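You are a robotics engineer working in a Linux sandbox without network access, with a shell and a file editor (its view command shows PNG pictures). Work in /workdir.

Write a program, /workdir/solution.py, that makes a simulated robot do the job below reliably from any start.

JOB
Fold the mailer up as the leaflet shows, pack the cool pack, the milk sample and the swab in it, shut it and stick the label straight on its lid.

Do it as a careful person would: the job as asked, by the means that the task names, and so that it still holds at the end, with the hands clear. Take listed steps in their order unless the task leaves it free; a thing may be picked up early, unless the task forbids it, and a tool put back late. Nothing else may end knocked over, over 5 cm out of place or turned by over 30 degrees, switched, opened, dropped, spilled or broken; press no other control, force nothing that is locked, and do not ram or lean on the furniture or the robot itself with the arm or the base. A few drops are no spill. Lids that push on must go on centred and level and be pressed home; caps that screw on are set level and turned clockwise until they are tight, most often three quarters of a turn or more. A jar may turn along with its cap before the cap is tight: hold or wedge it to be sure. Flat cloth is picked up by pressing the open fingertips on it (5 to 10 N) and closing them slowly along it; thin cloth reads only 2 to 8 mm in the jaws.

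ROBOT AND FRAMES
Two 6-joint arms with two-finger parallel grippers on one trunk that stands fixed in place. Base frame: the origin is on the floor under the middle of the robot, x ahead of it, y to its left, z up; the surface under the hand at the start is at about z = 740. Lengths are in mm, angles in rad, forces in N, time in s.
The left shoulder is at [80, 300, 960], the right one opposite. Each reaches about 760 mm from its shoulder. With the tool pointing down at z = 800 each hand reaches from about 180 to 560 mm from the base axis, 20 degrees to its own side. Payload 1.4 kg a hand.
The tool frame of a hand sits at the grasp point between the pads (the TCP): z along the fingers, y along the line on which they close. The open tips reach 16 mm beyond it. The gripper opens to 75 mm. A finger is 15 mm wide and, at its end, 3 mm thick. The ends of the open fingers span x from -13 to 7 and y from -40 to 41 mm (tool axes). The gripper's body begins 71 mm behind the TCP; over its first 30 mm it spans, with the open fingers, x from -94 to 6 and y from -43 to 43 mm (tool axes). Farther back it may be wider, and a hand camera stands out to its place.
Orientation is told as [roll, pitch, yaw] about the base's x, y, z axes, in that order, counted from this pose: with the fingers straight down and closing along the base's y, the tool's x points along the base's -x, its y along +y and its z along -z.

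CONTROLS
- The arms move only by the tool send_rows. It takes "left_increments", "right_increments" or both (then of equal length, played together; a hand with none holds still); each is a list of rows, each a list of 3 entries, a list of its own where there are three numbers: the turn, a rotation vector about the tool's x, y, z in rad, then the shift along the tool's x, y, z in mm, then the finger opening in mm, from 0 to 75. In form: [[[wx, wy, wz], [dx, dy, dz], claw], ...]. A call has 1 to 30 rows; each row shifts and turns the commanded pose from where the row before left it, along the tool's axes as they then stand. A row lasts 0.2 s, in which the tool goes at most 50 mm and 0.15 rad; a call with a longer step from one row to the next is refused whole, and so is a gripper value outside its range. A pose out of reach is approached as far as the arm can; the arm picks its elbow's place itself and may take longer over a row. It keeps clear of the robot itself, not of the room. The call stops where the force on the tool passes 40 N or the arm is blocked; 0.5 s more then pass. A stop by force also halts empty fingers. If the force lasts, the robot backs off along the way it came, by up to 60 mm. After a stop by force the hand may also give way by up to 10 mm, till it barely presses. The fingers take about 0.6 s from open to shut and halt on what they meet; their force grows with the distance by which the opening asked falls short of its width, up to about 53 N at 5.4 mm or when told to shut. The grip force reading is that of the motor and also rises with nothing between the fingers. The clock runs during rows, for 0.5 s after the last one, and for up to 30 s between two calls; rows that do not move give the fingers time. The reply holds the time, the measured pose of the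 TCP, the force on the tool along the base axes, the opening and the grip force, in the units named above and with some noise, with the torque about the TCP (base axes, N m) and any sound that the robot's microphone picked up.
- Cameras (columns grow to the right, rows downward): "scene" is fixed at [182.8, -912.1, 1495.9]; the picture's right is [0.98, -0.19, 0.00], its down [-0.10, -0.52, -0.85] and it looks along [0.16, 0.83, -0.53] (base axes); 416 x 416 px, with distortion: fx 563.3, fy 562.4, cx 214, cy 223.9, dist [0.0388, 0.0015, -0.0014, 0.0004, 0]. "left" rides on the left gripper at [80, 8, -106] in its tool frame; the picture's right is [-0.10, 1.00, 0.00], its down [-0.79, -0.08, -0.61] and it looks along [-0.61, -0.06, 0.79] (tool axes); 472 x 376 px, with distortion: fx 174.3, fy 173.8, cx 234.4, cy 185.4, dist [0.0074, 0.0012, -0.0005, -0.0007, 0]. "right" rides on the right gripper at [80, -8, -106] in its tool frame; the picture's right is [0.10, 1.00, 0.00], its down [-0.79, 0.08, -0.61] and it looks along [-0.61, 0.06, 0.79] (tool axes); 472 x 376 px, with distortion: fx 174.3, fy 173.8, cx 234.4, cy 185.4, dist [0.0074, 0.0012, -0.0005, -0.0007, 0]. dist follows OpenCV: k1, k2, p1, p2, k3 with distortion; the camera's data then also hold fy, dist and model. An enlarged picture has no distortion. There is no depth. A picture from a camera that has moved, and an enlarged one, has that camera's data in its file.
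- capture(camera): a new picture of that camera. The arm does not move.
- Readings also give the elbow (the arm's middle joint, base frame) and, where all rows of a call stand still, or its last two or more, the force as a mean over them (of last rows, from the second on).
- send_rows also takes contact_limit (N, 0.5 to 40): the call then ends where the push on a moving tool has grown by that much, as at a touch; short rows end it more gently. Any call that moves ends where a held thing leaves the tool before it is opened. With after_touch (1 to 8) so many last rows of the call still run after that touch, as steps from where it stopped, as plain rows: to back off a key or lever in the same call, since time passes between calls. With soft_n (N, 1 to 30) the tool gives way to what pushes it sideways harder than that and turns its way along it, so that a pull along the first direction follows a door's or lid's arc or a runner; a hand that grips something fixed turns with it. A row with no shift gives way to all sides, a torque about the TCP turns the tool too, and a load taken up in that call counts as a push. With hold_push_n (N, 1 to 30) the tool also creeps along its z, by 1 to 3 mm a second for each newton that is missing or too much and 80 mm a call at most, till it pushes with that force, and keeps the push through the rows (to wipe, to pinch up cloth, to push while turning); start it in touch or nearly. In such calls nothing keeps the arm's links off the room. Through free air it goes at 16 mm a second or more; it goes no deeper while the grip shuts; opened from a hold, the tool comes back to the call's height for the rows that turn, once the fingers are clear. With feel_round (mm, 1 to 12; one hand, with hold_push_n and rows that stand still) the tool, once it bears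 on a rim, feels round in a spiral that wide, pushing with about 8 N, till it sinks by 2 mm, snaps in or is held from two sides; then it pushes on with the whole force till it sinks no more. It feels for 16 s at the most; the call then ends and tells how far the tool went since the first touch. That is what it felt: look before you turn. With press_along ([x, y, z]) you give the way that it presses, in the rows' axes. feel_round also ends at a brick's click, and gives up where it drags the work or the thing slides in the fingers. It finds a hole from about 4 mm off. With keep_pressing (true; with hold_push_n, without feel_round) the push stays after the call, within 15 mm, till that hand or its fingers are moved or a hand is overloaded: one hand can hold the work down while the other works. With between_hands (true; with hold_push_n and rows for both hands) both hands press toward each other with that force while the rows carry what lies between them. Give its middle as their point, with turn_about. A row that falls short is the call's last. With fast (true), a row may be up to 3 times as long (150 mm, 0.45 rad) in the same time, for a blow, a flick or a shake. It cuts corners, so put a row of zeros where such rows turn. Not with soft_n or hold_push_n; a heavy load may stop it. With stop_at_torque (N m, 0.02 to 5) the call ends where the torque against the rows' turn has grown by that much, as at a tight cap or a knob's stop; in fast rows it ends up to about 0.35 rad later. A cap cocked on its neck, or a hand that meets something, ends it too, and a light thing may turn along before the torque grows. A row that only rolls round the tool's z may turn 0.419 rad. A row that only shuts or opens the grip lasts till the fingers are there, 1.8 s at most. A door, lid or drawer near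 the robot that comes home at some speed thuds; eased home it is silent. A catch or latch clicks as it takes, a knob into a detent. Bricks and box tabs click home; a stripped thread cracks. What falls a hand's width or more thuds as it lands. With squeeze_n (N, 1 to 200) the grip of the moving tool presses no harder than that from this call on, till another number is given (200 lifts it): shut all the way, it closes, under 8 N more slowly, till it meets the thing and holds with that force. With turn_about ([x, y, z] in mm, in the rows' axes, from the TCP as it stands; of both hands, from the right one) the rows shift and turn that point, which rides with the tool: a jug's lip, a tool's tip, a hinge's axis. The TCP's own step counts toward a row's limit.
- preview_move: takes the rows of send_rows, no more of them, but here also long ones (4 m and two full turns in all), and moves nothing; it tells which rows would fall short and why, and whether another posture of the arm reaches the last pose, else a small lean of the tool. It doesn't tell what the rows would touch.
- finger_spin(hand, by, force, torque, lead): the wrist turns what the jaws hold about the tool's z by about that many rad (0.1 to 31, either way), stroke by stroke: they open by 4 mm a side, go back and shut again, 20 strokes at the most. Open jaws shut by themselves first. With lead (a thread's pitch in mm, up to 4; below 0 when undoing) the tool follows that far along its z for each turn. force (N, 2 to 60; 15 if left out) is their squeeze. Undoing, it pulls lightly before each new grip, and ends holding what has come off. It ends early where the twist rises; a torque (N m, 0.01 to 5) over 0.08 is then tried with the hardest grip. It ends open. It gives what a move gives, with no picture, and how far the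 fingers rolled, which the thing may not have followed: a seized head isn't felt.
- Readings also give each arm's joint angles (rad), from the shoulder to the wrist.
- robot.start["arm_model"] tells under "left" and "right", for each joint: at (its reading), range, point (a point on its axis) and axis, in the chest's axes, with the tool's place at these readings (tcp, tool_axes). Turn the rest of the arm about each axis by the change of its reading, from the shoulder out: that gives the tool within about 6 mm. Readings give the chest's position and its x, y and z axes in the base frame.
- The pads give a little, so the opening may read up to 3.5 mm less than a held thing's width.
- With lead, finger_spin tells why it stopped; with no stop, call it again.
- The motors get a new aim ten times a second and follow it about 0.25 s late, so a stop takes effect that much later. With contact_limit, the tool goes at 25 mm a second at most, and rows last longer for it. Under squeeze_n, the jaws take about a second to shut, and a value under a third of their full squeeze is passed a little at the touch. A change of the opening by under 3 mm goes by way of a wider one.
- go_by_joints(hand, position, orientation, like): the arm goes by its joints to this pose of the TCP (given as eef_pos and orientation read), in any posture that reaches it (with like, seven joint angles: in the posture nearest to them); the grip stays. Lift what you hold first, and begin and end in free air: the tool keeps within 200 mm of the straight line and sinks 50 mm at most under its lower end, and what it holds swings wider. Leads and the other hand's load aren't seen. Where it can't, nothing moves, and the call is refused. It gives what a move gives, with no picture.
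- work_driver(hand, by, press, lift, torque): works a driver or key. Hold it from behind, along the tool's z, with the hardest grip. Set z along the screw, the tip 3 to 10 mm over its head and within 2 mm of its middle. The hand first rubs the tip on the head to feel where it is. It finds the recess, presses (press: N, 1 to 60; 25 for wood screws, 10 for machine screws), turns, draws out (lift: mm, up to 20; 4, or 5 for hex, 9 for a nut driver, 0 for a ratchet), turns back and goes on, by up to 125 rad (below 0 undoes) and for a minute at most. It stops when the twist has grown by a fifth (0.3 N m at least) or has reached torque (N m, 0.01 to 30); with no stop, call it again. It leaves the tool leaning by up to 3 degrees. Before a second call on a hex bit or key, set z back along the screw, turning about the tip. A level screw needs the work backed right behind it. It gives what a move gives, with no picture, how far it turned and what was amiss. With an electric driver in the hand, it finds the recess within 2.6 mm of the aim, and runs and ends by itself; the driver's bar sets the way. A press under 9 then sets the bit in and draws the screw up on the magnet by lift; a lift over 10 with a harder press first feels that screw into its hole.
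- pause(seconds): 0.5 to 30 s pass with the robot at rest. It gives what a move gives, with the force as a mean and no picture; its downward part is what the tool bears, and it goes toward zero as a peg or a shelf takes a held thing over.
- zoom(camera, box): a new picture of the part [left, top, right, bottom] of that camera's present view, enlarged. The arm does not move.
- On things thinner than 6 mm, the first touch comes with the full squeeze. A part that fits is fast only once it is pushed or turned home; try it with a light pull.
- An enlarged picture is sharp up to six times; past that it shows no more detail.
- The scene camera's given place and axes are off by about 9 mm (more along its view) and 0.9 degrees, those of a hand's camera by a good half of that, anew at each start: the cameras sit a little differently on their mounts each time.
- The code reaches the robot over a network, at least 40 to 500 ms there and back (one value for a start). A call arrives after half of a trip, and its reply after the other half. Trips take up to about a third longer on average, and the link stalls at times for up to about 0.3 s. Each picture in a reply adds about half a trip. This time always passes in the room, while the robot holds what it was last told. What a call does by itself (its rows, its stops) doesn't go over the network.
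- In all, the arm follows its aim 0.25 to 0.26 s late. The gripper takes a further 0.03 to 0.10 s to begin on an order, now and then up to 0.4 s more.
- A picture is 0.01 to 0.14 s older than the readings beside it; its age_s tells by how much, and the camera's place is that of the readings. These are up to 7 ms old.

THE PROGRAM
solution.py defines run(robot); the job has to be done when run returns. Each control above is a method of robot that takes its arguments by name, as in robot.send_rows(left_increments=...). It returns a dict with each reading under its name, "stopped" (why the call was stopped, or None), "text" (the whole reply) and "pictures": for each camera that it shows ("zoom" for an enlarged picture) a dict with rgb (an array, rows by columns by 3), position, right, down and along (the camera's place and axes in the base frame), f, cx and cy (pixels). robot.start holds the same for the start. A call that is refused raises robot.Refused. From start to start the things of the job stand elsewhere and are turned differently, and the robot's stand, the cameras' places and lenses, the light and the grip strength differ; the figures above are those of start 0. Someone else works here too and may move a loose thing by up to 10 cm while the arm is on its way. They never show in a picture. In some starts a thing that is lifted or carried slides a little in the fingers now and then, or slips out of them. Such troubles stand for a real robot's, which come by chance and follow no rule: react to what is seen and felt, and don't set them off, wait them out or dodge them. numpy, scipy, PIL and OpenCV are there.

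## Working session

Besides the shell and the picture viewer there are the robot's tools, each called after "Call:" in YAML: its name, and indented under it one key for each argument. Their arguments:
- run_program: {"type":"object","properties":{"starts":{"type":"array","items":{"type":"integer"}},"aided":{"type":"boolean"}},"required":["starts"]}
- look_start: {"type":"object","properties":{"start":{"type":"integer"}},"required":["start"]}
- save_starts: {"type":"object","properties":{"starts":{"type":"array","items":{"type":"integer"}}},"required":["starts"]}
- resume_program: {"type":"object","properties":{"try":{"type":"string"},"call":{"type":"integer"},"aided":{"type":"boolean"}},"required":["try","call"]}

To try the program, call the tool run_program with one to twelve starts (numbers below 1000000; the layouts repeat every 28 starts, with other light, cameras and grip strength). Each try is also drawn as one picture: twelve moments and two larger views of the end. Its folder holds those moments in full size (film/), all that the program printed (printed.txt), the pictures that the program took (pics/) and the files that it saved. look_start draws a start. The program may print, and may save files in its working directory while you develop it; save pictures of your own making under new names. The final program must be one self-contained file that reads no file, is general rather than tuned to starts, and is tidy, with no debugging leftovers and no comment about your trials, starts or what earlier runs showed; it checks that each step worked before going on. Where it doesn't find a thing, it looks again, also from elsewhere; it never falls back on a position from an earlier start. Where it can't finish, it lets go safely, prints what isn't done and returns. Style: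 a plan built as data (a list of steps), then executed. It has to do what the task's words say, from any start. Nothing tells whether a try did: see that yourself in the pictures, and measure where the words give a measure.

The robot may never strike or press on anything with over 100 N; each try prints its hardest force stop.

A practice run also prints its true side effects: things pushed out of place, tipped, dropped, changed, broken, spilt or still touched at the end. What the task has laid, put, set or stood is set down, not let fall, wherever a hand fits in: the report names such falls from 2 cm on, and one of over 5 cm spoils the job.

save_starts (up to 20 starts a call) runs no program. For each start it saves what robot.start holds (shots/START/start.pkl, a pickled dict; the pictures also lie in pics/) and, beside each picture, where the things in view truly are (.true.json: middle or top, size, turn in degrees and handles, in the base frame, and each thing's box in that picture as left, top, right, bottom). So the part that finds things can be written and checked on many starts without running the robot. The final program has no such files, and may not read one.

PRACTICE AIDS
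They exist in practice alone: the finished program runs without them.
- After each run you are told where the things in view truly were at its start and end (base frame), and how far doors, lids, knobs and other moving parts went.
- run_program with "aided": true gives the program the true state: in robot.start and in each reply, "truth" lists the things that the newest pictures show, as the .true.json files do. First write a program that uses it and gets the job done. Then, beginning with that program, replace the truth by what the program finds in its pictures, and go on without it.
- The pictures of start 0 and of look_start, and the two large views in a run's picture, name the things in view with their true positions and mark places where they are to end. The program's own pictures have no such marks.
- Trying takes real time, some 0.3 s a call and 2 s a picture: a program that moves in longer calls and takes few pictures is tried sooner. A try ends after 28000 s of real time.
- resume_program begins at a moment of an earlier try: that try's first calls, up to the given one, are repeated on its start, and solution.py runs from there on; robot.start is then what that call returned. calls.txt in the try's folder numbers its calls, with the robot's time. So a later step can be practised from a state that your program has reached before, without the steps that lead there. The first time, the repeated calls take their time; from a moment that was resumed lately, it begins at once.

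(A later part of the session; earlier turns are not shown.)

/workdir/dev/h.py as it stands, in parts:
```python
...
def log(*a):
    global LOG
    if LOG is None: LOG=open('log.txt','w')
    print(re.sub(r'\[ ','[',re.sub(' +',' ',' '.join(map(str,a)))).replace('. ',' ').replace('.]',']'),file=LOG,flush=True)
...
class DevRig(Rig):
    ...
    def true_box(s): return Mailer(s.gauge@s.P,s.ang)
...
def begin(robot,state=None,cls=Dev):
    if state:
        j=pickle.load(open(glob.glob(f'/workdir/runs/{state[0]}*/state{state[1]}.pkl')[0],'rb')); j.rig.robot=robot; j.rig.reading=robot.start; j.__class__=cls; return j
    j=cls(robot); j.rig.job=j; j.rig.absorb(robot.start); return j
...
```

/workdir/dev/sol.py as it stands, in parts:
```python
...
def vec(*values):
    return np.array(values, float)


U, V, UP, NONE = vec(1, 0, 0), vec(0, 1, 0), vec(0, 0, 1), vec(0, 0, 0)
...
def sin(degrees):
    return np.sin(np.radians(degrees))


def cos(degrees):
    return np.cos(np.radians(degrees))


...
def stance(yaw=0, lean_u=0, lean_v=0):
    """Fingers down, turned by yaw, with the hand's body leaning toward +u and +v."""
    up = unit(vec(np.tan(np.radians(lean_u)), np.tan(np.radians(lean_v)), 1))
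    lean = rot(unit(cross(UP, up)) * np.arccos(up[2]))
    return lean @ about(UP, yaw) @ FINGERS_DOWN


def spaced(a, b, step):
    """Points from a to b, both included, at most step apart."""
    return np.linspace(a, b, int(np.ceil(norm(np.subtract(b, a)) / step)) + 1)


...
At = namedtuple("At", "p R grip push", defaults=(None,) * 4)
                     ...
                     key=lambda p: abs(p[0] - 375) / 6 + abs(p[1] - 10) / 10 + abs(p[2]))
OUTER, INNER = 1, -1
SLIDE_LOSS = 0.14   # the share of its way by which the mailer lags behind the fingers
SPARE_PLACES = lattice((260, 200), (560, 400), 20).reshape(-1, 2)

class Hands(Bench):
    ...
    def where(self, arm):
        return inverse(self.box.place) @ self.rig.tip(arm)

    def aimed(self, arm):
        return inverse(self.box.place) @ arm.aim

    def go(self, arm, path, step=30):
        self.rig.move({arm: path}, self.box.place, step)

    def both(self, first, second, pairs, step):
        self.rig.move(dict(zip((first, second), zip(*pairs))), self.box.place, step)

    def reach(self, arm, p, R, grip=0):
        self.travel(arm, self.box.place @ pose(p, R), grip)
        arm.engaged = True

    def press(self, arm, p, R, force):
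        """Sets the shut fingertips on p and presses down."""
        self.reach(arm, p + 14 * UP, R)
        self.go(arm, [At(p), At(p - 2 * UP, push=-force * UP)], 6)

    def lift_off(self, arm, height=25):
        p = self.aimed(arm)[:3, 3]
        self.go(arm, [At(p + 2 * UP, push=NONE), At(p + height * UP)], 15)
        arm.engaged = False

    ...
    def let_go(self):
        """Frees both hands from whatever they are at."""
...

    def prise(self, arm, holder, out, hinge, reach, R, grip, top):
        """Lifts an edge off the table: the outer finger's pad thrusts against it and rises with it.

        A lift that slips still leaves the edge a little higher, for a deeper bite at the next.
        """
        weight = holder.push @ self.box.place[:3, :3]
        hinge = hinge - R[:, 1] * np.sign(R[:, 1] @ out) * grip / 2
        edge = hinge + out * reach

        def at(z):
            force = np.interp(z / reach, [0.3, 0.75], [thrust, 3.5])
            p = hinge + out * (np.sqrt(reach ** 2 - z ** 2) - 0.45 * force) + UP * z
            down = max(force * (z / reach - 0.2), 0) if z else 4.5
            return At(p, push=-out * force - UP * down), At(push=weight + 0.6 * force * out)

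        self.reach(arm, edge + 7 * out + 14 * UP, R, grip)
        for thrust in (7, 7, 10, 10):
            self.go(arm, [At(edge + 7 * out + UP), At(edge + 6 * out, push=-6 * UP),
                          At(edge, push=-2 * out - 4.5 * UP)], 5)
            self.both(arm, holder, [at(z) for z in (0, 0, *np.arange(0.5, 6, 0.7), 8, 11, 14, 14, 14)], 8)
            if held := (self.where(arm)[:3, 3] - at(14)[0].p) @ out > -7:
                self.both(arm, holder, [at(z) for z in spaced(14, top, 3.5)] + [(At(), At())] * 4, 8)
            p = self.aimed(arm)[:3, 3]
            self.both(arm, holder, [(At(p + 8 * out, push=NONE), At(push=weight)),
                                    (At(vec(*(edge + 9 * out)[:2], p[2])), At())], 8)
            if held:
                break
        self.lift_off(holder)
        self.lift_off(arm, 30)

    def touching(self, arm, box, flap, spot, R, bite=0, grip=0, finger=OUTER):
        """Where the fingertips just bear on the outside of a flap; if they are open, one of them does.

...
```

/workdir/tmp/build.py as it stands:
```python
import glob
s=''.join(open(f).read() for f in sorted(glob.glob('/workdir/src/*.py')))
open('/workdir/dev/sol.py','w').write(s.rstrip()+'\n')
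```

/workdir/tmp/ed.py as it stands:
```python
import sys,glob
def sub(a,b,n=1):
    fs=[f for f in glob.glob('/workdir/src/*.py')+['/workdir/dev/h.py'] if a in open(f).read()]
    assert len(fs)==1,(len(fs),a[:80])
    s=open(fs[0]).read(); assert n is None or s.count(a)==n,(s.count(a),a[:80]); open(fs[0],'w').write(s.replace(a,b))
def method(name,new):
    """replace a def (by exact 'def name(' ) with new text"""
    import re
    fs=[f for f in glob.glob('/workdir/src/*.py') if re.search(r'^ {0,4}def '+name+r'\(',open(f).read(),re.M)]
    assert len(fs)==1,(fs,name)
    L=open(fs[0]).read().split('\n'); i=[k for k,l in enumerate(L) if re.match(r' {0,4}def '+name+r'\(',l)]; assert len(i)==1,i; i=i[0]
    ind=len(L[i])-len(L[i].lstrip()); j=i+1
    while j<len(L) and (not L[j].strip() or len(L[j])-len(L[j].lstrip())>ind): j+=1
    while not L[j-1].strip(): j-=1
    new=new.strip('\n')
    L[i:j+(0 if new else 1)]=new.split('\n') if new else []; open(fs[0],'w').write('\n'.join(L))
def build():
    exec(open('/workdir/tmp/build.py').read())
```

```bash
cd /workdir; sed -n '/before 2/,/GAVE/p' runs/059_start7/log.txt | cut -c1-170 | head -60; echo; grep -n "prise" runs/057_start19/log.txt | cut -c1-170 | head -40
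```

```text
===== 142 before 2 t=213 cpu=19
## 2 lift the front wall off the table @ 142
145 press l[14 7 -1]e[-1 2 -1]d31 | 
148 prise r[-89 -57 3]e[-5 -1 -2]g72.3 | 
149 prise r[-48 -45 27]e[32 10 8]g71.9 l[11 7 -1]e[-4 2 -1]d34 | 
150 prise r[-93 -57 18]e[0 -1 -1]g71.9 l[14 6 -1]e[-1 1 -1]d31 | 
151 prise r[-83 -55 5]e[2 0 -0]g72.0 | 
152 prise r[-78 -55 17]e[1 1 -2]d35g72.6 l[11 7 -1]e[-4 2 -1]d34 | front=11
153 prise r[-47 -52 51]e[17 4 2]g72.1 l[12 7 -1]e[-3 2 -1]d32 | front=0
154 prise r[-93 -56 47]e[0 -0 -2]g72.1 l[14 6 -0]e[-1 1 -1]d32 | 
## 162 look (0.8,-0.2,0.3) drift1 front=0 | err 
## TROUBLE 162 sol.Trouble: the front still lies on the table @ check_raised:1654 < lift_front:1661 < perform:1959
## 168 look (0.8,-0.6,0.3) drift1 | err 
171 press l[14 7 -1]e[-1 2 -1]d31 | 
174 prise r[-91 -58 3]e[-7 -3 -2]d14g72.2 | 
175 prise r[-49 -47 26]e[31 9 7]g72.0 l[11 8 -1]e[-4 3 -1]d34 | 
176 prise r[-94 -57 17]e[-0 -2 -2]g72.0 l[13 7 -1]e[-2 2 -1]d31 | 
177 prise r[-89 -58 3]e[-4 -2 -2]g72.5 | 
178 prise r[-50 -47 25]e[30 8 6]g72.1 l[11 7 -1]e[-4 2 -2]d34 | 
179 prise r[-93 -58 18]e[0 -3 -1]g72.1 l[14 7 -1]e[-1 2 -1]d31 | 
180 prise r[-91 -59 3]e[-7 -4 -2]d14g72.6 | 
181 prise r[-78 -57 17]e[-0 -1 -2]d41g72.8 l[10 8 -1]e[-5 3 -2]d34 | front=11
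182 prise r[-45 -52 51]e[18 3 2]g71.9 l[12 7 -1]e[-3 2 -1]d32 | front=0
183 prise r[-93 -57 47]e[0 -2 -2]g71.9 l[14 7 -1]e[-1 2 -1]d31 | 
## 191 look (0.5,-0.4,0.1) drift1 front=0 | err 
## TROUBLE 191 sol.Trouble: the front still lies on the table @ check_raised:1654 < lift_front:1661 < perform:1959
## 197 look (0.5,0.1,0.2) drift1 | err 
200 press l[14 7 -1]e[-1 2 -1]d31 | 
203 prise r[-91 -58 2]e[-7 -3 -2]d14g72.0 | 
204 prise r[-79 -57 18]e[1 -1 -1]d36g72.5 l[11 7 -1]e[-4 2 -1]d34 | front=12
205 prise r[-46 -53 51]e[18 2 2]g71.8 l[12 7 -1]e[-3 2 -1]d32 | front=0
206 prise r[-93 -57 48]e[0 -2 -1]g71.8 l[14 7 -0]e[-1 2 -1]d32 | 
## 214 look (0.3,-0.5,0.0) drift0 front=0 | err 
## TROUBLE 214 sol.Trouble: the front still lies on the table @ check_raised:1654 < lift_front:1661 < perform:1959
## 220 look (0.5,-0.6,0.0) drift1 | err 
223 press l[14 7 -1]e[-1 2 -1]d31 | 
226 prise r[-91 -59 3]e[-7 -4 -2]d14g72.2 | 
227 prise r[-79 -57 17]e[1 -1 -2]d37g72.1 l[11 7 -1]e[-4 2 -2]d34 | front=12
228 prise r[-45 -53 52]e[19 3 3]g71.7 l[12 7 -1]e[-3 2 -1]d33 | front=0
229 prise r[-92 -58 48]e[1 -2 -1]g71.7 l[13 6 -1]e[-2 1 -1]d32 | 
## 237 look (0.6,-0.2,0.2) drift1 front=0 | err 
## TROUBLE 237 sol.Trouble: the front still lies on the table @ check_raised:1654 < lift_front:1661 < perform:1959
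## GAVE UP

53:220 prise r[-121 -41 -1]e[1 4 -1] | 
54:221 prise r[-117 -40 -1]e[-1 5 -1]d49 l[27 -40 -2]e[-8 2 -2]d52 | 
55:222 prise r[-76 -36 43]e[25 9 -1] l[30 -39 -1]e[-5 3 -2]d31 | front=7
56:223 prise r[-131 -45 44]e[-0 0 -0] l[35 -42 1]e[-0 0 0]d22 | 
57:224 prise r[-122 -40 -1]e[1 5 -1] | 
58:225 prise r[-118 -39 -1]e[-1 6 -1]d49 l[28 -40 -1]e[-7 2 -2]d52 | 
59:226 prise r[-95 -39 42]e[5 6 -2]d18 l[30 -40 -1]e[-5 2 -1]d32 | front=56
60:227 prise r[-132 -45 43]e[-2 -0 -1] l[35 -41 1]e[-0 1 0]d22 | front=26
61:228 prise r[-126 -42 -2]e[-3 3 -2] | 
62:229 prise r[-113 -40 2]e[3 5 2]d45 l[28 -40 -1]e[-7 2 -2]d52 | front=30
63:230 prise r[-86 -39 43]e[15 6 -1] l[30 -40 -1]e[-5 2 -2]d32 | front=67
64:231 prise r[-131 -46 44]e[-0 -1 -0] l[34 -42 1]e[-1 0 0]d22 | front=34
97:313 prise l[88 150 0]e[3 4 0] | 
98:314 prise l[88 139 1]e[3 -2 1]d30 r[78 -12 1]e[-2 3 1]d15 | 
99:315 prise l[92 112 37]e[7 -15 -3] r[79 -14 1]e[-1 1 0] | lbe=7
100:316 prise l[86 155 39]e[1 1 -1] r[79 -16 0]e[-1 -1 -0]d21 | 
101:317 prise l[88 151 0]e[3 5 0] | 
102:318 prise l[88 140 1]e[3 -2 1]d30 r[78 -12 2]e[-2 3 2]d15 | 
103:319 prise l[88 122 38]e[3 -5 -2] r[79 -14 1]e[-1 1 0] | lbe=52
104:320 prise l[85 155 38]e[0 1 -2] r[79 -16 1]e[-1 -1 0]d21 | lbe=24
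115:350 prise r[87 -151 -1]e[2 -4 -1] | 
116:351 prise r[87 -140 -0]e[2 1 -0]d32 l[79 13 2]e[-1 -2 1]d16 | 
117:352 prise r[93 -112 40]e[8 15 -0] l[79 14 1]e[-1 -1 1]d13 | rbe=6
118:353 prise r[85 -155 40]e[0 -1 -0] l[80 16 1]e[-0 1 0]d20 | 
119:354 prise r[88 -150 -0]e[3 -3 -0] | 
120:355 prise r[88 -141 -0]e[3 1 -0]d33 l[79 13 2]e[-1 -2 1]d15 | 
121:356 prise r[88 -120 40]e[3 7 0] l[80 15 2]e[-0 -0 1]d13 | rbe=56
122:357 prise r[86 -156 37]e[1 -2 -3] l[80 16 1]e[-0 1 1]d21 | rbe=26
123:358 prise r[87 -152 -1]e[2 -6 -1]d12 | 
124:359 prise r[87 -138 0]e[2 3 0]d31 l[79 13 2]e[-1 -2 1]d16 | 
125:360 prise r[90 -115 39]e[5 12 -1] l[79 14 1]e[-1 -1 1]d13 | rbe=64
126:361 prise r[85 -156 39]e[0 -2 -1] l[80 16 1]e[-0 1 1]d21 | rbe=32
137:391 prise l[3 227 -0]e[3 5 -0] | 
138:392 prise l[3 217 -0]e[3 -1 -0]d28 r[0 -20 1]e[0 -0 0]d26 | 
139:393 prise l[5 181 54]e[5 -12 -1] r[1 -22 0]e[1 -2 -0]d14 | 
140:394 prise l[-0 231 55]e[-0 1 -0] r[1 -23 -0]e[1 -3 -1]d14 | 
141:395 prise l[2 226 -0]e[2 4 -0] | 
142:396 prise l[3 217 -0]e[3 -1 -0]d28 r[-0 -20 1]e[-0 0 0]d26 | 
143:397 prise l[2 192 55]e[2 -1 -0] r[1 -22 0]e[1 -2 -0]d14 | li=16 lt=39
144:398 prise l[1 232 55]e[1 2 -0] r[1 -23 -0]e[1 -3 -1]d14 | li=3 lt=15
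```

```bash
cd /workdir; cat src/f_bench.py; cat src/c_things.py
```

```text
# ---------------------------------------------------------------- keeping track

class Bench:
    """What is known of the things on the table, and the looking that keeps it true."""

    def __init__(self, robot):
        self.rig = Rig(robot)
        self.left, self.right, self.arm = self.rig.left, self.rig.right, self.rig.arm
        self.tint = dict.fromkeys(("left", "right", "scene"), USUAL_TINT)
        self.box = self.label = self.leaflet = self.edge = None
        self.items, self.packed, self.views, self.unsure = {}, {}, [], {}

    def fixtures(self):
        """Points on the leaflet and on the label feeder, or wherever they may be."""
        if self.label is None:
            low = lattice((150, -620, TABLE + 78), (750, 560, TABLE + 78), 18).reshape(-1, 3)
            return np.vstack([low] + [apply(on_table(585, y, 0), LEAFLET) for y in (-300, 100)])
        return np.vstack([apply(self.leaflet, LEAFLET), apply(self.label, FEEDER)])

    def obstacles(self, but=None):
        places = self.items | {name: self.box.place @ place for name, place in self.packed.items()}
        items = [apply(place, ITEMS[name].points()) for name, place in places.items() if name != but]
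        return np.vstack([self.fixtures()] + items + ([self.box.points()] if self.box else []))

    def travel(self, arm, goal, grip=None, but=None):
        """Takes a hand to goal by a free route; an idle hand in its way is parked first."""
        grip, partner = arm.grip if grip is None else grip, self.arm[-arm.side]
        if not partner.engaged and self.rig.crowded(arm, goal, grip):
            self.park(partner)
        try:
            self.rig.travel(arm, goal, grip, self.obstacles(but))
        except NoRoute:
            if partner.engaged:
                raise
            self.park(partner)
            self.rig.travel(arm, goal, grip, self.obstacles(but))

    def go_to_any(self, arm, tips):
        """Takes a hand to the first of these poses that is free and within its reach."""
        things = cKDTree(self.obstacles())
        for tip in tips:
            with suppress(NoRoute):
                if arm.reaches(tip, 3, arm.grip) and arm.gap(tip, arm.grip, things) > 16:
                    return self.travel(arm, tip)
        raise NoRoute(f"the {arm.name} hand has nowhere to look from")

    def park(self, arm):
        self.rig.travel(arm, pose((330, 300 * arm.side, 950), stance()), arm.grip, self.obstacles())

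    def masked(self, view):
        for arm in self.arm.values():
            tip = self.rig.tip(arm)
            view.hide(apply(tip, arm.hand(self.rig.width(arm))), 10)
            view.hide(arm.links(tip), 45)
        return view

    def view(self, arm, points=None, slack=1):
        """A new view from a hand's camera, enlarged as far as still holds the points."""
        q, lens, frame = arm.joints(self.rig.read(arm)), self.rig.lens[arm.name], None
        if points is not None:
            local, size = apply(inverse(arm.camera(q)), points), vec(*lens["rgb"].shape[1::-1])
            pixels = (local[:, :2] / local[:, 2:].clip(20) * lens["f"] + (lens["cx"], lens["cy"])).clip(0, size)
            half = size / 2 * np.clip(((np.ptp(pixels, axis=0) + 24) / size).max(), 0.25, 1)
            middle = ((pixels.min(0) + pixels.max(0)) / 2).clip(half, size - half)
            frame = np.r_[middle - half, middle + half].round()
        picture = self.rig.picture(arm.name, frame)
        q = arm.joints(camera_place(picture) @ inverse(arm.mount))
        return self.masked(View(picture, arm.camera(q), self.tint[arm.name], slack))

    def scene_view(self):
        picture = self.rig.picture("scene")
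        return self.masked(View(picture, camera_place(picture), self.tint["scene"]))

    def view_from(self, arm, tips, points=None):
        self.go_to_any(arm, tips)
        return self.view(arm, points)

    def find_mailer(self):
        views = [self.scene_view()] + [self.view(arm) for arm in self.arm.values()]
        for arm in (self.left, self.right, None):
            place, score = find_blank(views)
            if score > 0.3:
                self.box = Mailer(place)
                return
            if arm:
                views.append(self.view_from(arm, [pose((340, 190 * arm.side, 960), stance(0, 0, 15 * arm.side))]))
        raise Trouble("the mailer isn't to be seen")

    def stations(self, arm, count):
        """Poses from which a hand sees the blank, as unlike each other as they can be."""
        chance, things, found = np.random.default_rng(arm.side + 1), cKDTree(self.obstacles()), []
        for _ in range(500):
            yaw, lean_u, lean_v = chance.uniform((-100, -42, -12), (65, 22, 50))
            target = apply(self.box.place, chance.uniform((-30, -50, 0), (90, 50, 0)))
            tip = arm.sighting(target, stance(yaw * arm.side, lean_u, lean_v * arm.side), chance.uniform(260, 380))
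            if tip[2, 3] > TABLE + 100 and len(found) < 4 * count and arm.reaches(tip, 7, 75):
                if arm.gap(tip, 75, things) > 24 and not self.rig.crowded(arm, tip, 75):
                    found.append(arm.posture(tip))
        chosen = [arm.posture(arm.aim)]
        while len(chosen) <= min(count, len(found)):
            chosen.append(max(found, key=lambda q: min(norm(q - other) for other in chosen)))
        q = chosen.pop(0)
        while chosen:
            q = chosen.pop(np.linalg.norm(np.subtract(chosen, q), axis=1).argmin())
            yield arm.tip_at(q)

    def sight_blank(self, arm):
        """Where the camera is, going by the blank alone: a view, or None if that doesn't fit."""
        view = self.view(arm, slack=25)
        swivel_to_blank(view, self.box)
        if fit_mailer(self.box, [view], np.zeros(20), (20, 14, 9, 6, 4, 3, 2, 2))[2] < 35:
            return None
        self.tint[arm.name] = (self.tint[arm.name] + view.tint_at(self.box.points())) / 2
        return view

    def sight_fingertips(self, arm):
        spot = apply(self.box.place, 20 * U) - 45 * U
        self.travel(arm, pose(spot + 105 * UP, stance()), 75)
        self.rig.move({arm: [At(spot + 65 * UP), At()]})
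        view = self.view(arm, apply(self.rig.tip(arm), lattice((-30, -55, 0), (30, 55, 0), 10).reshape(-1, 3)))
        self.rig.move({arm: [At(spot + 105 * UP)]})
        return view, find_fingertips(view, arm.mount)

    def calibrate_arms(self):
        """Learns how far the arms' readings are off, with the flat blank as the measure."""
        self.find_mailer()
        sightings, tips, self.views = [], {}, []
        for arm in self.arm.values():
            self.park(self.arm[-arm.side])
            for tip in self.stations(arm, 17):
                with suppress(NoRoute):
                    self.rig.travel(arm, tip, 75, self.obstacles())
                    if view := self.sight_blank(arm):
                        self.views.append(view)
                        sightings.append((arm, arm.joints(self.rig.read(arm)), inverse(self.box.place) @ view.place))
            if sum(own is arm for own, _, _ in sightings) < 10:
                raise Trouble(f"the {arm.name} camera has seen too little of the blank")
            tips[arm] = self.sight_fingertips(arm)
        self.box.place, misfits = calibrate(self.box.place, sightings, tips)
        for view, (_, _, camera) in zip(self.views, sightings):
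            view.move_to(self.box.place @ camera)
        for arm in self.arm.values():
            arm.aim = self.rig.tip(arm)
            self.rig.move({arm: [At()]})
        if np.percentile(misfits, 70) > 3.5:
            raise Trouble("the views of the blank don't agree")

    def scan(self, arm, attempt=0):
        """Views of the table on this arm's side; from other places at each attempt."""
        s, shift = arm.side, 35 * vec(sin(120 * attempt), cos(120 * attempt) - 1)
        return [self.view_from(arm, [pose((*(vec(x, y) + shift) * (1, s), z), stance(yaw * s, lean)) for z in (975, 950, 925)])
                for x, y, yaw, lean in ((400, 200, -80, -5), (370, 420, -85, 0), (450, 290, 0, -12))]

    def search(self, views, marks, level):
        """Roughly where a thing with these marks stands, anywhere before the leaflet."""
        ahead, aside, _ = np.moveaxis(apply(inverse(self.leaflet), np.insert(TABLE_GRID, 2, TABLE, -1)), -1, 0)
        allowed = (TABLE_GRID[..., 0] > self.edge - 30) & ((ahead < 0) | (abs(aside) > 260))
        return max((find_marks(view, marks, level, allowed) for view in views), key=lambda found: found[1])

    def survey_table(self):
        """Finds the table's edge, the leaflet, the label and the things to pack."""
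        left, right = self.scan(self.left), self.scan(self.right)
        views = left + right + self.views[::3]
        self.leaflet, self.edge = find_leaflet(views), find_table_edge(views)
        self.label = self.inspect(self.right, "label", self.search(right, LABEL_MARKS, LABEL_LEVEL)[0])
        for name, item in ITEMS.items():
            place, score = self.search(left, item.marks, TABLE)
            self.items[name] = place if score > 0.35 else self.inspect(self.left, name, place)

    def inspect(self, arm, name, place):
        """The exact place of the label or an item, seen from close by; if it has gone, it is sought."""
        marks, level = (ITEMS[name].marks, TABLE) if name in ITEMS else (LABEL_MARKS, LABEL_LEVEL)
        for attempt in range(4):
            if attempt:
                place = self.search(self.scan(arm, attempt - 1), marks, level)[0]
            bearing = np.degrees(np.arctan2(place[1, 3] - 300 * arm.side, place[0, 3] - 60))
            tips = [arm.sighting(place[:3, 3], about(UP, bearing) @ stance(yaw * arm.side, lean, 0), far)
                    for lean in (8, -5, -18, -30) for yaw in (0, -80) for far in (240, 290)]
            with suppress(NoRoute):
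                view = self.view_from(arm, tips, apply(place, block(190, 190, 30, 60)))
                place, score = fit_marks([view], marks, place)
                if score > 0.45:
                    return place
        raise Trouble(f"the {name} isn't to be seen")

    def box_views(self):
        """Views of the mailer from the hands that are free, each from its own side."""
        free = [arm for arm in self.arm.values() if not arm.engaged]
        middle = pose(self.box.place[:3, 3], about(UP, np.clip(wrap(heading(self.box.place)), -15, 15)))
        for arm in free:
            s = arm.side
            self.go_to_any(arm, [middle @ pose((u, v * s, z), stance(0, lean, 15 * s)) for z in (150, 185)
                                 for u, lean in ((0, 0), (25, 6), (-40, -8), (55, 10)) for v in (185, 150, 225)])
        return [self.view(arm, self.box.points()) for arm in free]

    def expect(self, flap, angle, least, most):
        """Notes where a flap is likely to be, and between which angles the next look has to seek it."""
        self.box.angles[flap] = angle
        self.unsure[flap] = [{flap: other} for other in np.arange(least, most + 1, 5)]

    def look(self, far=0):
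        """Brings the mailer's place and folds up to date; it may have gone as far as this, in mm."""
        for far in (far, 120):
            if self.track(views := self.box_views(), far):
                self.unsure = {}
                return views
        raise Trouble("the mailer isn't as it should be")

    def track(self, views, far):
        box = self.box
        if far:
            box = seek_mailer(box, views, far, max(int(far / 14), 4))
        spread = np.r_[8, 8, 3, 0, [12 if name in self.unsure else 3 for name in NAMES[1:]]]
        box = Mailer(fit_mailer(box, views, spread, (12, 8, 5))[0].place, box.angles)
        for flap in NAMES:
            if self.unsure.get(flap):
                box = max((box.bent(shape) for shape in self.unsure[flap]),
                          key=lambda guess: np.dot(agreement(guess, views, offspring(flap)), (1, -0.25)))
        box = fit_mailer(box, views, spread, (6, 4, 3, 2, 2))[0]
        found, expected = agreement(box, views)
        if found > 0.4 * expected:
            self.box = box
        return self.box is box
# ---------------------------------------------------------------- the things to pack

class Mark(namedtuple("Mark", "colour height middle length width round outlined", defaults=[False, True])):
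    """A coloured part of a thing, as seen from above; middle is along the thing's x."""

    def distance(self, points):
        """From the part's outline; below zero inside it."""
        corner = self.width / 2 if self.round else 2
        beyond = abs(points - (self.middle, 0)) - (self.length / 2, self.width / 2) + corner
        return np.linalg.norm(beyond.clip(0), axis=-1) + beyond.max(-1).clip(None, 0) - corner


class Item(namedtuple("Item", "length width height grip_height side_lean turns marks")):
    """An item's frame is under its middle, with x along its length."""

    def points(self):
        points = block(self.length, self.width, self.height, 7)
        if self.length == self.width:
            points[:, :2] *= np.minimum(1, self.width / 2 / (np.hypot(*points[:, :2].T) + 1e-9))[:, None]
        return points

    def grasps(self):
        """Poses of the fingertips on the item, each with a cost, the most natural first."""
        grasps = []
        for yaw in self.turns:
            for back in range(-30, 41, 10):
                for side in np.arange(-self.side_lean, self.side_lean + 1, 8):
                    for along in (0, -10, 10) if self.length > self.width else (0,):
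                        R = about(UP, yaw) @ stance(0, -back, side)
                        z = self.grip_height + self.width / 2 * abs(sin(side))
                        p = R[:, 2] * (z - self.height / 2) / R[2, 2] + about(UP, yaw) @ vec(along, 0, self.height / 2)
                        grasps.append((pose(p, R), abs(back) / 15 + abs(side) / 4 + abs(along) / 8))
        return sorted(grasps, key=lambda grasp: grasp[1])


ITEMS = {"cool pack": Item(96, 50, 20, 5, 8, (0, 180), [Mark("blue", 10, 0, 90, 53)]),
         "milk sample": Item(46, 46, 34, 12, 0, range(0, 360, 30), [Mark("red", 28, 0, 48, 48, True)]),
         "swab": Item(113, 20, 17, 3, 24, (0, 180),
                      [Mark("green", 8.5, 44, 28, 20), Mark("pale", 8.5, -14, 88, 18)])}
PACKED = {"cool pack": pose((4, -27, CARD)),
          "milk sample": pose((2, 34, CARD)),
          "swab": pose((0, -17, CARD + 20), about(UP, -45))}

# The label's frame is in its middle, with x along it, away from the end that overhangs the feeder.
LABEL_MARKS = [Mark("pale", 0, 0, 90, 60), Mark("dark", 0, 74, 40, 100, outlined=False)]
LABEL_LEVEL = TABLE + 75
FEEDER = np.vstack([block(126, 120, 75) + (37, 0, -75), block(100, 70, 4)])

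LEAFLET = lattice((0, -220, 0), (0, 220, 330), 14).reshape(-1, 3) @ about(V, 12).T
```

```bash
cd /workdir/tmp; cat > e.py <<'EOF'
from ed import *
method('prise','''
    def prise(self, arm, holder, out, hinge, reach, R, grip, top):
        """Lifts an edge off the table: the outer finger's pad thrusts against it and rises with it.

        The edge creeps off the finger, so the lift is brisk.  One that slips still leaves
        the edge a little higher, for a deeper bite at the next.
        """
        weight = holder.push @ self.box.place[:3, :3]
        hinge = hinge - R[:, 1] * np.sign(R[:, 1] @ out) * grip / 2
        edge = hinge + out * reach

        def at(z, down=0):
            force = np.interp(z / reach, [0.3, 0.75], [thrust, 4])
            p = hinge + out * (np.sqrt(reach ** 2 - z ** 2) - 0.45 * force) + UP * z
            down = max(force * (z / reach - 0.2), down)
            return At(p, push=-out * force - UP * down), At(push=weight + 0.6 * force * out)

        self.reach(arm, edge + 7 * out + 14 * UP, R, grip)
        for thrust in THRUSTS:
            self.go(arm, [At(edge + 7 * out + UP), At(edge + 5 * out, push=-6 * UP),
                          At(edge, push=-2 * out - 4.5 * UP)], 5)
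            self.both(arm, holder, [at(0, down) for down in (4.5, 3, 2, 2, 2)], 8)
            self.both(arm, holder, [at(z) for z in (0, 0.7, 1.5, 3, 6, *spaced(12, top, RISE), top, top, top)], 30)
            held = (self.where(arm)[:3, 3] - at(top)[0].p) @ out > -9
            p = self.aimed(arm)[:3, 3]
            self.both(arm, holder, [(At(p + 8 * out, push=NONE), At(push=weight)),
                                    (At(vec(*(edge + 9 * out)[:2], p[2])), At())], 8)
            if held:
                break
        self.lift_off(holder)
        self.lift_off(arm, 30)
''')
sub('OUTER, INNER = 1, -1\n','OUTER, INNER = 1, -1\nTHRUSTS, RISE = (8, 8, 10, 10), 9\n')
build()
EOF
python e.py; cd ..; cat > solution.py <<'EOF'
import sys; sys.path.insert(0,'/workdir/dev')
from h import *
class T(Watch):
    def check_raised(s,*a):
        s.box=s.rig.true_box(); s.unsure={}
@guarded
def run(robot):
    j=begin(robot,('059_start7',142),T)
    for f,a in ((j.lift_front,()),(j.lift_back_ear,(1,)),(j.lift_back_ear,(-1,)),(j.lift_side,(1,)),(j.lift_side,(-1,))):
        try: f(*a)
        except Trouble as e: log('T',e); j.let_go()
EOF
ls runs/059_start7 | head -20
```

```text
brief.txt
calls.txt
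film
film.png
log.txt
look0162.pkl
look0168.pkl
look0191.pkl
look0197.pkl
look0214.pkl
look0220.pkl
look0237.pkl
pics
printed.txt
scan0130.pkl
scan0139.pkl
solution.py
state142.pkl
```

Call:
resume_program:
  try: "059_start7"
  call: 142
  aided: true

```text
start 7: the program ran to its end; ended at 405 s after 83 calls; force stops 0; side effects: none; picture: runs/060_start7/film.png
truly, at the start (base frame, mm): mailer middle [392.0, -43.0, 741.0], turned -83.0 degrees; cool pack middle [525.0, 230.0, 750.0], turned 53.0 degrees; mailer inside top [396.0, -42.0, 743.0], turned -83.0 degrees; milk sample middle [261.0, 276.0, 757.0], turned -55.0 degrees; swab middle [453.0, 373.0, 748.0], turned -63.0 degrees; label middle [358.0, -398.0, 815.0], turned -78.0 degrees; mailer left inner wall middle [369.0, 145.0, 741.0], turned to 0.0 degrees (shut 90.0, open 0.0); mailer left wall top middle [373.0, 112.0, 741.0], turned to 0.0 degrees (shut 90.0, open 0.0); mailer front wall middle [303.0, -53.0, 741.0], turned to 0.0 degrees (shut 90.0, open 0.0); mailer left outer wall middle [377.0, 78.0, 741.0], turned to -0.0 degrees (shut 90.0, open 0.0); mailer right front ear middle [318.0, -166.0, 741.0], turned to -0.0 degrees (shut 90.0, open 0.0); mailer left front ear middle [291.0, 60.0, 741.0], turned to -0.0 degrees (shut 90.0, open 0.0); mailer left back ear middle [466.0, 81.0, 741.0], turned to 0.0 degrees (shut 90.0, open 0.0); mailer right outer wall middle [406.0, -163.0, 741.0], turned to -0.0 degrees (shut 90.0, open 0.0); mailer right wall top middle [411.0, -197.0, 741.0], turned to 0.0 degrees (shut 90.0, open 0.0); mailer right inner wall middle [415.0, -230.0, 741.0], turned to 0.0 degrees (shut 90.0, open 0.0)
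truly, at the end (base frame, mm): mailer middle [393.0, -43.0, 741.0], turned -82.0 degrees; cool pack middle [525.0, 230.0, 750.0], turned 53.0 degrees; mailer inside top [397.0, -42.0, 743.0], turned -82.0 degrees; milk sample middle [261.0, 276.0, 757.0], turned -55.0 degrees; swab middle [453.0, 373.0, 748.0], turned -63.0 degrees; label middle [358.0, -398.0, 815.0], turned -78.0 degrees; mailer right inner wall middle [419.0, -229.0, 746.0], turned to 0.6 degrees (shut 90.0, open 0.0); mailer front wall middle [305.0, -54.0, 742.0], turned to 0.1 degrees (shut 90.0, open 0.0); mailer back wall middle [482.0, -31.0, 741.0], turned to -0.0 degrees (shut 90.0, open 0.0); mailer left outer wall middle [377.0, 78.0, 742.0], turned to 0.3 degrees (shut 90.0, open 0.0); mailer right wall top middle [414.0, -196.0, 742.0], turned to 5.8 degrees (shut 90.0, open 0.0); mailer left back ear middle [466.0, 79.0, 753.0], turned to 25.6 degrees (shut 90.0, open 0.0); mailer right outer wall middle [410.0, -163.0, 742.0], turned to 0.1 degrees (shut 90.0, open 0.0); mailer left front ear middle [291.0, 58.0, 742.0], turned to 0.0 degrees (shut 90.0, open 0.0); mailer left wall top middle [373.0, 111.0, 742.0], turned to 9.2 degrees (shut 90.0, open 0.0); mailer right back ear middle [496.0, -141.0, 752.0], turned to 24.5 degrees (shut 90.0, open 0.0)
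truly, parts that move: mailer left inner wall turns from 90 (shut) to 0 (open) degrees: 0 at the start, 0 to 16.1 on the way, 1.9 at the end; mailer left wall top turns from 90 (shut) to 0 (open) degrees: 0 at the start, 0 to 28 on the way, 9.2 at the end; mailer front wall turns from 90 (shut) to 0 (open) degrees: 0 at the start, 0 to 0.5 on the way, 0.1 at the end; mailer left outer wall turns from 90 (shut) to 0 (open) degrees: -0 at the start, -0 to 5.9 on the way, 0.3 at the end; mailer right front ear turns from 90 (shut) to 0 (open) degrees: -0 at the start, -0 to 0.1 on the way, 0.1 at the end; mailer left front ear turns from 90 (shut) to 0 (open) degrees: -0 at the start, -0 to -0 on the way, 0 at the end; mailer left back ear turns from 90 (shut) to 0 (open) degrees: 0 at the start, 0 to 55.4 on the way, 25.6 at the end; mailer right outer wall turns from 90 (shut) to 0 (open) degrees: -0 at the start, -0 to 6.5 on the way, 0.1 at the end
```

```bash
cd /workdir; cut -c1-150 runs/060_start7/log.txt
```

```text
145 press l[14 7 -0]e[-1 2 -1]d31 | 
148 prise r[-85 -55 4]e[-0 0 -1]g72.2 | 
149 prise r[-80 -54 5]e[1 1 -0]d38g72.6 l[11 7 -1]e[-4 2 -1]d35 | 
150 prise r[-44 -51 52]e[20 5 3]g71.9 l[12 6 -1]e[-3 1 -1]d33 | 
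151 prise r[-93 -57 47]e[0 -2 -2]g71.9 l[14 6 -1]e[-1 1 -1]d32 | 
152 prise r[-90 -57 3]e[-5 -1 -2]g72.3 | 
153 prise r[-79 -54 5]e[2 1 -0]d38g72.5 l[11 7 -1]e[-4 2 -1]d35 | 
154 prise r[-44 -51 53]e[19 5 4]g71.8 l[12 7 -1]e[-3 2 -1]d32 | 
155 prise r[-94 -55 48]e[-0 0 -1]g71.8 l[14 6 -0]e[-1 1 -1]d32 | 
156 prise r[-90 -56 3]e[-5 -1 -2]g72.1 | 
157 prise r[-78 -55 5]e[2 1 0]d38g72.8 l[10 7 -1]e[-5 2 -2]d35 | 
158 prise r[-45 -50 52]e[19 6 3]g71.7 l[12 7 -1]e[-3 2 -1]d32 | 
159 prise r[-93 -56 48]e[-0 -0 -1]g71.7 l[14 6 -1]e[-1 1 -1]d31 | 
160 prise r[-88 -56 3]e[-4 -1 -2]g71.8 | 
161 prise r[-78 -54 5]e[2 1 0]d37g72.7 l[11 7 -1]e[-4 2 -1]d36 | 
162 prise r[-44 -50 53]e[19 5 4]g72.2 l[12 7 -1]e[-3 2 -2]d32 | 
163 prise r[-94 -55 49]e[-0 -0 -0]g72.2 l[14 6 -1]e[-1 1 -1]d32 | 
170 press r[78 -16 1]e[-2 -1 0]d21 | 
173 prise l[84 127 3]e[-1 5 -1]g44.2 | 
174 prise l[85 116 5]e[0 -2 1]d25g44.8 r[77 -12 1]e[-3 3 1]d13 | 
175 prise l[90 90 45]e[5 -13 1]g44.1 r[77 -13 1]e[-3 2 0]d16 | lbe=8
176 prise l[84 131 44]e[-1 -0 0]g44.1 r[78 -15 1]e[-2 -0 0]d21 | 
177 prise l[84 128 3]e[-1 6 -1]g44.4 | 
178 prise l[87 114 5]e[2 -4 1]d23g44.7 r[77 -12 1]e[-3 3 1]d13 | 
179 prise l[88 94 44]e[3 -9 1]g44.0 r[77 -13 1]e[-3 2 1]d16 | lbe=55
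180 prise l[84 131 44]e[-1 0 0]g44.0 r[77 -14 1]e[-3 1 0]d22 | lbe=26
187 press l[78 17 -0]e[-2 2 -1]d27 | 
190 prise r[84 -126 4]e[-1 -4 -0]g44.5 | 
191 prise r[84 -115 5]e[-1 3 1]d20g45.0 l[76 15 0]e[-4 -0 -0]d13 | 
192 prise r[86 -92 43]e[1 11 -1]g44.6 l[77 16 -0]e[-3 1 -1]d19 | rbe=9
193 prise r[84 -130 43]e[-1 1 -1]g44.6 l[77 17 -0]e[-3 2 -1]d27 | 
194 prise r[85 -126 4]e[-0 -4 -0]g44.7 | 
195 prise r[85 -113 5]e[0 5 1]d19g44.7 l[76 14 0]e[-4 -1 -0]d13 | 
196 prise r[85 -95 43]e[0 8 -1]g44.5 l[77 15 -0]e[-3 0 -1]d19 | rbe=54
197 prise r[85 -130 44]e[-0 1 -0]g44.4 l[77 17 -1]e[-3 2 -1]d27 | rbe=25
204 press r[-0 -21 -0]e[-0 -1 -1]d16 | 
207 prise l[1 194 3]e[1 2 -1]g56.1 | 
208 prise l[1 186 4]e[1 -2 0]d25g56.8 r[-2 -17 1]e[-2 3 0]d14 | 
209 prise l[1 166 57]e[1 3 -1]d15g56.3 r[-2 -18 0]e[-2 2 -0]d15 | li=16 lt=28 lo=6
210 prise l[-1 201 59]e[-1 0 0]g56.1 r[-1 -19 0]e[-1 1 -0]d18 | li=2 lt=9 lo=0
217 press l[1 22 -1]e[1 2 -1]d20 | 
220 prise r[-1 -197 2]e[-1 -5 -1]g56.8 | 
221 prise r[-1 -185 4]e[-1 3 -0]d19g56.9 l[-1 19 -0]e[-1 -1 -1]d13 | 
222 prise r[-1 -168 56]e[-1 -5 -3]d15g56.8 l[-1 20 -1]e[-1 0 -1]d14 | ro=6 rt=23 ri=16
223 prise r[-0 -202 59]e[-0 -1 0]g56.0 l[-0 21 -1]e[-0 1 -1]d20 | ro=0 rt=6 ri=1
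```

```bash
cd /workdir; cat > solution.py <<'EOF'
import sys; sys.path.insert(0,'/workdir/dev')
from h import *
def test(j,R,grip,thrust,rise):
    arm,holder,out,reach=j.right,j.left,-U,61
    weight = vec(0,0,-15)
    hinge=vec(-59,-55,0); off=R[:, 1] * np.sign(R[:, 1] @ out) * grip / 2
    hinge = hinge - off + (2.5*out if not grip else 0)
    edge = hinge + out * reach
    def at(z, down=0):
        force = thrust
        p = hinge + out * (np.sqrt(reach ** 2 - z ** 2) - 0.45 * force) + UP * z
        down = max(force * (z / reach - 0.2), down)
        return At(p, push=-out * force - UP * down), At(push=weight + 0.6 * force * out)
    j.go(arm,[At(edge+9*out+12*UP,R,grip),At(),At(),At()],15)
    j.go(arm, [At(edge + 7 * out + UP), At(edge + 5 * out, push=-6 * UP), At(edge, push=-2 * out - 4.5 * UP)], 5)
    j.both(arm, holder, [at(0, down) for down in (4.5, 3, 2, 2)], 8)
    z0=j.where(arm)[2,3]
    j.both(arm, holder, [at(z) for z in spaced(0,10,rise)], 30)
    o=[]
    for k in range(3):
        z=j.where(arm)[2,3]-z0; o.append('z%.1f slip%.1f'%(z,z-61*sin(j.rig.ang['front'])))
        if k<2: j.both(arm,holder,[(At(),At())]*2,8)
    p = j.aimed(arm)[:3, 3]
    j.both(arm, holder, [(At(p + 8 * out, push=NONE), At(push=weight)), (At(vec(*(edge + 9 * out)[:2], p[2])), At())], 8)
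    return ' '.join(o)+' rest%.0f'%j.rig.ang['front']
@guarded
def run(robot):
    j=begin(robot,('059_start7',142),Watch); j.rig.verbose=0
    j.press(j.left, vec(15, 5, 2.5), stance(-25, 10, 33), 15)
    j.reach(j.right,vec(-95,-55,18),stance(90,-8,-8),72)
    for lu,lv,g,f,r in [(-8,-8,72,8,3.5),(-8,-8,72,8,1.2),(-8,0,72,8,3.5),(0,0,72,8,3.5),(5,0,72,8,3.5),(0,-8,72,8,3.5),(0,0,72,5,3.5),
                        (-8,-8,0,8,3.5),(-8,-8,0,8,1.2),(-8,0,0,8,3.5),(-2,0,0,8,3.5),(-2,-8,0,8,3.5),(-8,-8,0,11,3.5),(-8,-8,0,5,3.5)]:
        try: log(lu,lv,g,f,r,test(j,stance(90,lu,lv),g,f,r))
        except Trouble as e: log(lu,lv,g,f,r,'T',e); j.let_go(); j.press(j.left, vec(15, 5, 2.5), stance(-25, 10, 33), 15); j.reach(j.right,vec(-115,-55,18),stance(90,-8,-8),20)
EOF
```

```text
(no output)
```

Call:
resume_program:
  try: "059_start7"
  call: 142
  aided: true

```text
start 7: the program ran to its end; ended at 394 s after 103 calls; force stops 0; side effects: ms box is still touched; picture: runs/061_start7/film.png
truly, at the start (base frame, mm): mailer middle [392.0, -43.0, 741.0], turned -83.0 degrees; cool pack middle [525.0, 230.0, 750.0], turned 53.0 degrees; mailer inside top [396.0, -42.0, 743.0], turned -83.0 degrees; milk sample middle [261.0, 276.0, 757.0], turned -55.0 degrees; swab middle [453.0, 373.0, 748.0], turned -63.0 degrees; label middle [358.0, -398.0, 815.0], turned -78.0 degrees; mailer left inner wall middle [369.0, 145.0, 741.0], turned to 0.0 degrees (shut 90.0, open 0.0); mailer left wall top middle [373.0, 112.0, 741.0], turned to 0.0 degrees (shut 90.0, open 0.0); mailer front wall middle [303.0, -53.0, 741.0], turned to 0.0 degrees (shut 90.0, open 0.0); mailer left outer wall middle [377.0, 78.0, 741.0], turned to -0.0 degrees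 (shut 90.0, open 0.0); mailer right front ear middle [318.0, -166.0, 741.0], turned to -0.0 degrees (shut 90.0, open 0.0); mailer left front ear middle [291.0, 60.0, 741.0], turned to -0.0 degrees (shut 90.0, open 0.0); mailer left back ear middle [466.0, 81.0, 741.0], turned to 0.0 degrees (shut 90.0, open 0.0); mailer right outer wall middle [406.0, -163.0, 741.0], turned to -0.0 degrees (shut 90.0, open 0.0); mailer right wall top middle [411.0, -197.0, 741.0], turned to 0.0 degrees (shut 90.0, open 0.0); mailer right inner wall middle [415.0, -230.0, 741.0], turned to 0.0 degrees (shut 90.0, open 0.0)
truly, at the end (base frame, mm): mailer middle [395.0, -42.0, 741.0], turned -81.0 degrees; cool pack middle [525.0, 230.0, 750.0], turned 53.0 degrees; mailer inside top [399.0, -42.0, 743.0], turned -81.0 degrees; milk sample middle [261.0, 276.0, 757.0], turned -55.0 degrees; swab middle [453.0, 373.0, 748.0], turned -63.0 degrees; label middle [358.0, -398.0, 815.0], turned -78.0 degrees; mailer back wall middle [483.0, -29.0, 741.0], turned to 0.0 degrees (shut 90.0, open 0.0); mailer front wall middle [307.0, -56.0, 741.0], turned to 0.0 degrees (shut 90.0, open 0.0); mailer right front ear middle [325.0, -168.0, 742.0], turned to 0.0 degrees (shut 90.0, open 0.0); mailer left outer wall middle [376.0, 78.0, 742.0], turned to 0.1 degrees (shut 90.0, open 0.0); mailer left back ear middle [465.0, 83.0, 742.0], turned to 0.0 degrees (shut 90.0, open 0.0); mailer right outer wall middle [413.0, -163.0, 742.0], turned to 0.2 degrees (shut 90.0, open 0.0); mailer left wall top middle [371.0, 111.0, 742.0], turned to -0.0 degrees (shut 90.0, open 0.0); mailer left front ear middle [290.0, 57.0, 742.0], turned to 0.2 degrees (shut 90.0, open 0.0); mailer right back ear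 middle [499.0, -141.0, 742.0], turned to 0.1 degrees (shut 90.0, open 0.0); mailer lid middle [570.0, -16.0, 742.0], turned to -0.0 degrees (shut 90.0, open 0.0)
truly, parts that move: mailer left inner wall turns from 90 (shut) to 0 (open) degrees: 0 at the start, 0 to 0 on the way, 0 at the end; mailer left wall top turns from 90 (shut) to 0 (open) degrees: 0 at the start, 0 to 0 on the way, -0 at the end; mailer front wall turns from 90 (shut) to 0 (open) degrees: 0 at the start, 0 to 8.8 on the way, 0 at the end; mailer left outer wall turns from 90 (shut) to 0 (open) degrees: -0 at the start, -0 to 0.2 on the way, 0.1 at the end; mailer right front ear turns from 90 (shut) to 0 (open) degrees: -0 at the start, -0 to -0 on the way, 0 at the end; mailer left front ear turns from 90 (shut) to 0 (open) degrees: -0 at the start, -0 to 0.2 on the way, 0.2 at the end; mailer left back ear turns from 90 (shut) to 0 (open) degrees: 0 at the start, 0 to 0 on the way, 0 at the end; mailer right outer wall turns from 90 (shut) to 0 (open) degrees: -0 at the start, -0 to 0.2 on the way, 0.2 at the end
```

```bash
cd /workdir; cut -c1-150 runs/061_start7/log.txt
```

```text
-8 -8 72 8 3.5 z9.7 slip0.9 z9.6 slip0.7 z9.6 slip0.7 rest0
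-8 -8 72 8 1.2 z8.8 slip0.3 z8.9 slip0.3 z8.9 slip0.3 rest0
-8 0 72 8 3.5 z9.7 slip0.6 z9.7 slip0.6 z9.7 slip0.5 rest0
0 0 72 8 3.5 z10.1 slip10.1 z10.2 slip10.2 z10.4 slip10.4 rest0
5 0 72 8 3.5 z2.4 slip2.4 z2.4 slip2.4 z2.4 slip2.4 rest0
0 -8 72 8 3.5 z12.5 slip12.5 z12.5 slip12.5 z12.6 slip12.6 rest0
0 0 72 5 3.5 z8.6 slip8.6 z8.6 slip8.6 z8.6 slip8.6 rest0
-8 -8 0 8 3.5 z8.8 slip0.5 z8.8 slip0.5 z8.8 slip0.4 rest0
-8 -8 0 8 1.2 z9.3 slip0.6 z9.2 slip0.4 z9.2 slip0.4 rest0
-8 0 0 8 3.5 z8.7 slip0.6 z8.7 slip0.6 z8.7 slip0.5 rest0
-2 0 0 8 3.5 z9.5 slip0.2 z9.6 slip0.3 z9.7 slip0.4 rest0
-2 -8 0 8 3.5 z8.3 slip0.2 z8.3 slip0.2 z8.3 slip0.2 rest0
-8 -8 0 11 3.5 z16.5 slip16.5 z17.2 slip17.2 z17.2 slip17.2 rest0
-8 -8 0 5 3.5 z13.5 slip13.5 z13.5 slip13.5 z13.5 slip13.5 rest0
```

```bash
cd /workdir; cat > dev/x2.py <<'EOF'
from h import *
def test(j,arm,holder,flap,out,hinge0,reach,Rf,grip,thrust,zs,down0=2):
    weight = vec(0,0,-15)
    def tip(p,R): return p - R[:, 1] * np.sign(R[:, 1] @ out) * grip / 2 + (2.5*out if not grip else 0)
    def at(z, down=0):
        force = thrust; R=Rf(np.degrees(np.arcsin(z/reach)))
        p = tip(hinge0 + out * (np.sqrt(reach ** 2 - z ** 2) - 0.45 * force) + UP * z,R)
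        down = max(force * (z / reach - 0.2), down)
        return At(p, R, push=-out * force - UP * down), At(push=weight + 0.6 * force * out)
    R=Rf(0); edge=tip(hinge0+out*reach,R)
    j.go(arm,[At(edge+9*out+12*UP,R,grip),At(),At(),At()],15)
    j.go(arm, [At(edge + 7 * out + UP), At(edge + 5 * out, push=-6 * UP), At(edge, push=-2 * out - 4.5 * UP)], 5)
    j.both(arm, holder, [at(0, down) for down in (4.5, 3, down0, down0)], 8)
    def fin():
        M=j.where(arm); return M[:3,3]+M[:3, 1] * np.sign(M[:3, 1] @ out) * grip / 2 - hinge0
    p0=fin(); o=['r%.1f z%.1f:'%(p0@out,p0[2])]
    for z in zs:
        j.both(arm, holder, [at(z)], 3); p=fin(); a=j.rig.ang[flap]
        o.append('%.0f°(%.1f,%.1f)'%(a,p@out-p0@out+reach*(1-cos(a)),p[2]-p0[2]-reach*sin(a)))
        if p[2]-p0[2]-reach*sin(a)>6: break
    p = j.aimed(arm)[:3, 3]
    j.both(arm, holder, [(At(p + 8 * out, push=NONE), At(push=weight)), (At(vec(*(edge + 9 * out)[:2], p[2])), At())], 8)
    return ' '.join(o)+' rest%.0f'%j.rig.ang[flap]
EOF
cat > solution.py <<'EOF'
import sys; sys.path.insert(0,'/workdir/dev')
from x2 import *
@guarded
def run(robot):
    j=begin(robot,('059_start7',142),Watch); j.rig.verbose=0
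    j.press(j.left, vec(15, 5, 2.5), stance(-25, 10, 33), 15)
    j.reach(j.right,vec(-95,-55,18),stance(90,-8,-8),72)
    zs=[1,3,6,9,11,13,15,17,19,22,25,28,32]
    for lu,k,g,f in [(-8,0,72,8),(-16,1,72,8),(-8,0,0,8),(-8,1,0,8)]:
        log(lu,k,g,f,test(j,j.right,j.left,'front',-U,vec(-59,-55,0),61,lambda a:stance(90,lu+k*a,-8),g,f,zs))
        if j.rig.ang['front']>1: break
    j.lift_off(j.right); j.lift_off(j.left)
    for s,k in ((1,0),(-1,1)):
        arm,holder=j.arm[s],j.arm[-s]
        j.press(holder, vec(80, -15 * s, 2.5), stance(0, -10, -12 * s), 15)
        j.reach(arm,vec(85,152*s,16),stance(0,0,3*s),0)
        log('ear',k,test(j,arm,holder,('back ear',s),V*s,vec(85,87.6*s,0),56,lambda a:stance(0,0,s*(6-k*a)),0,8,zs))
        j.lift_off(j.right); j.lift_off(j.left)
EOF
```

```text
(no output)
```

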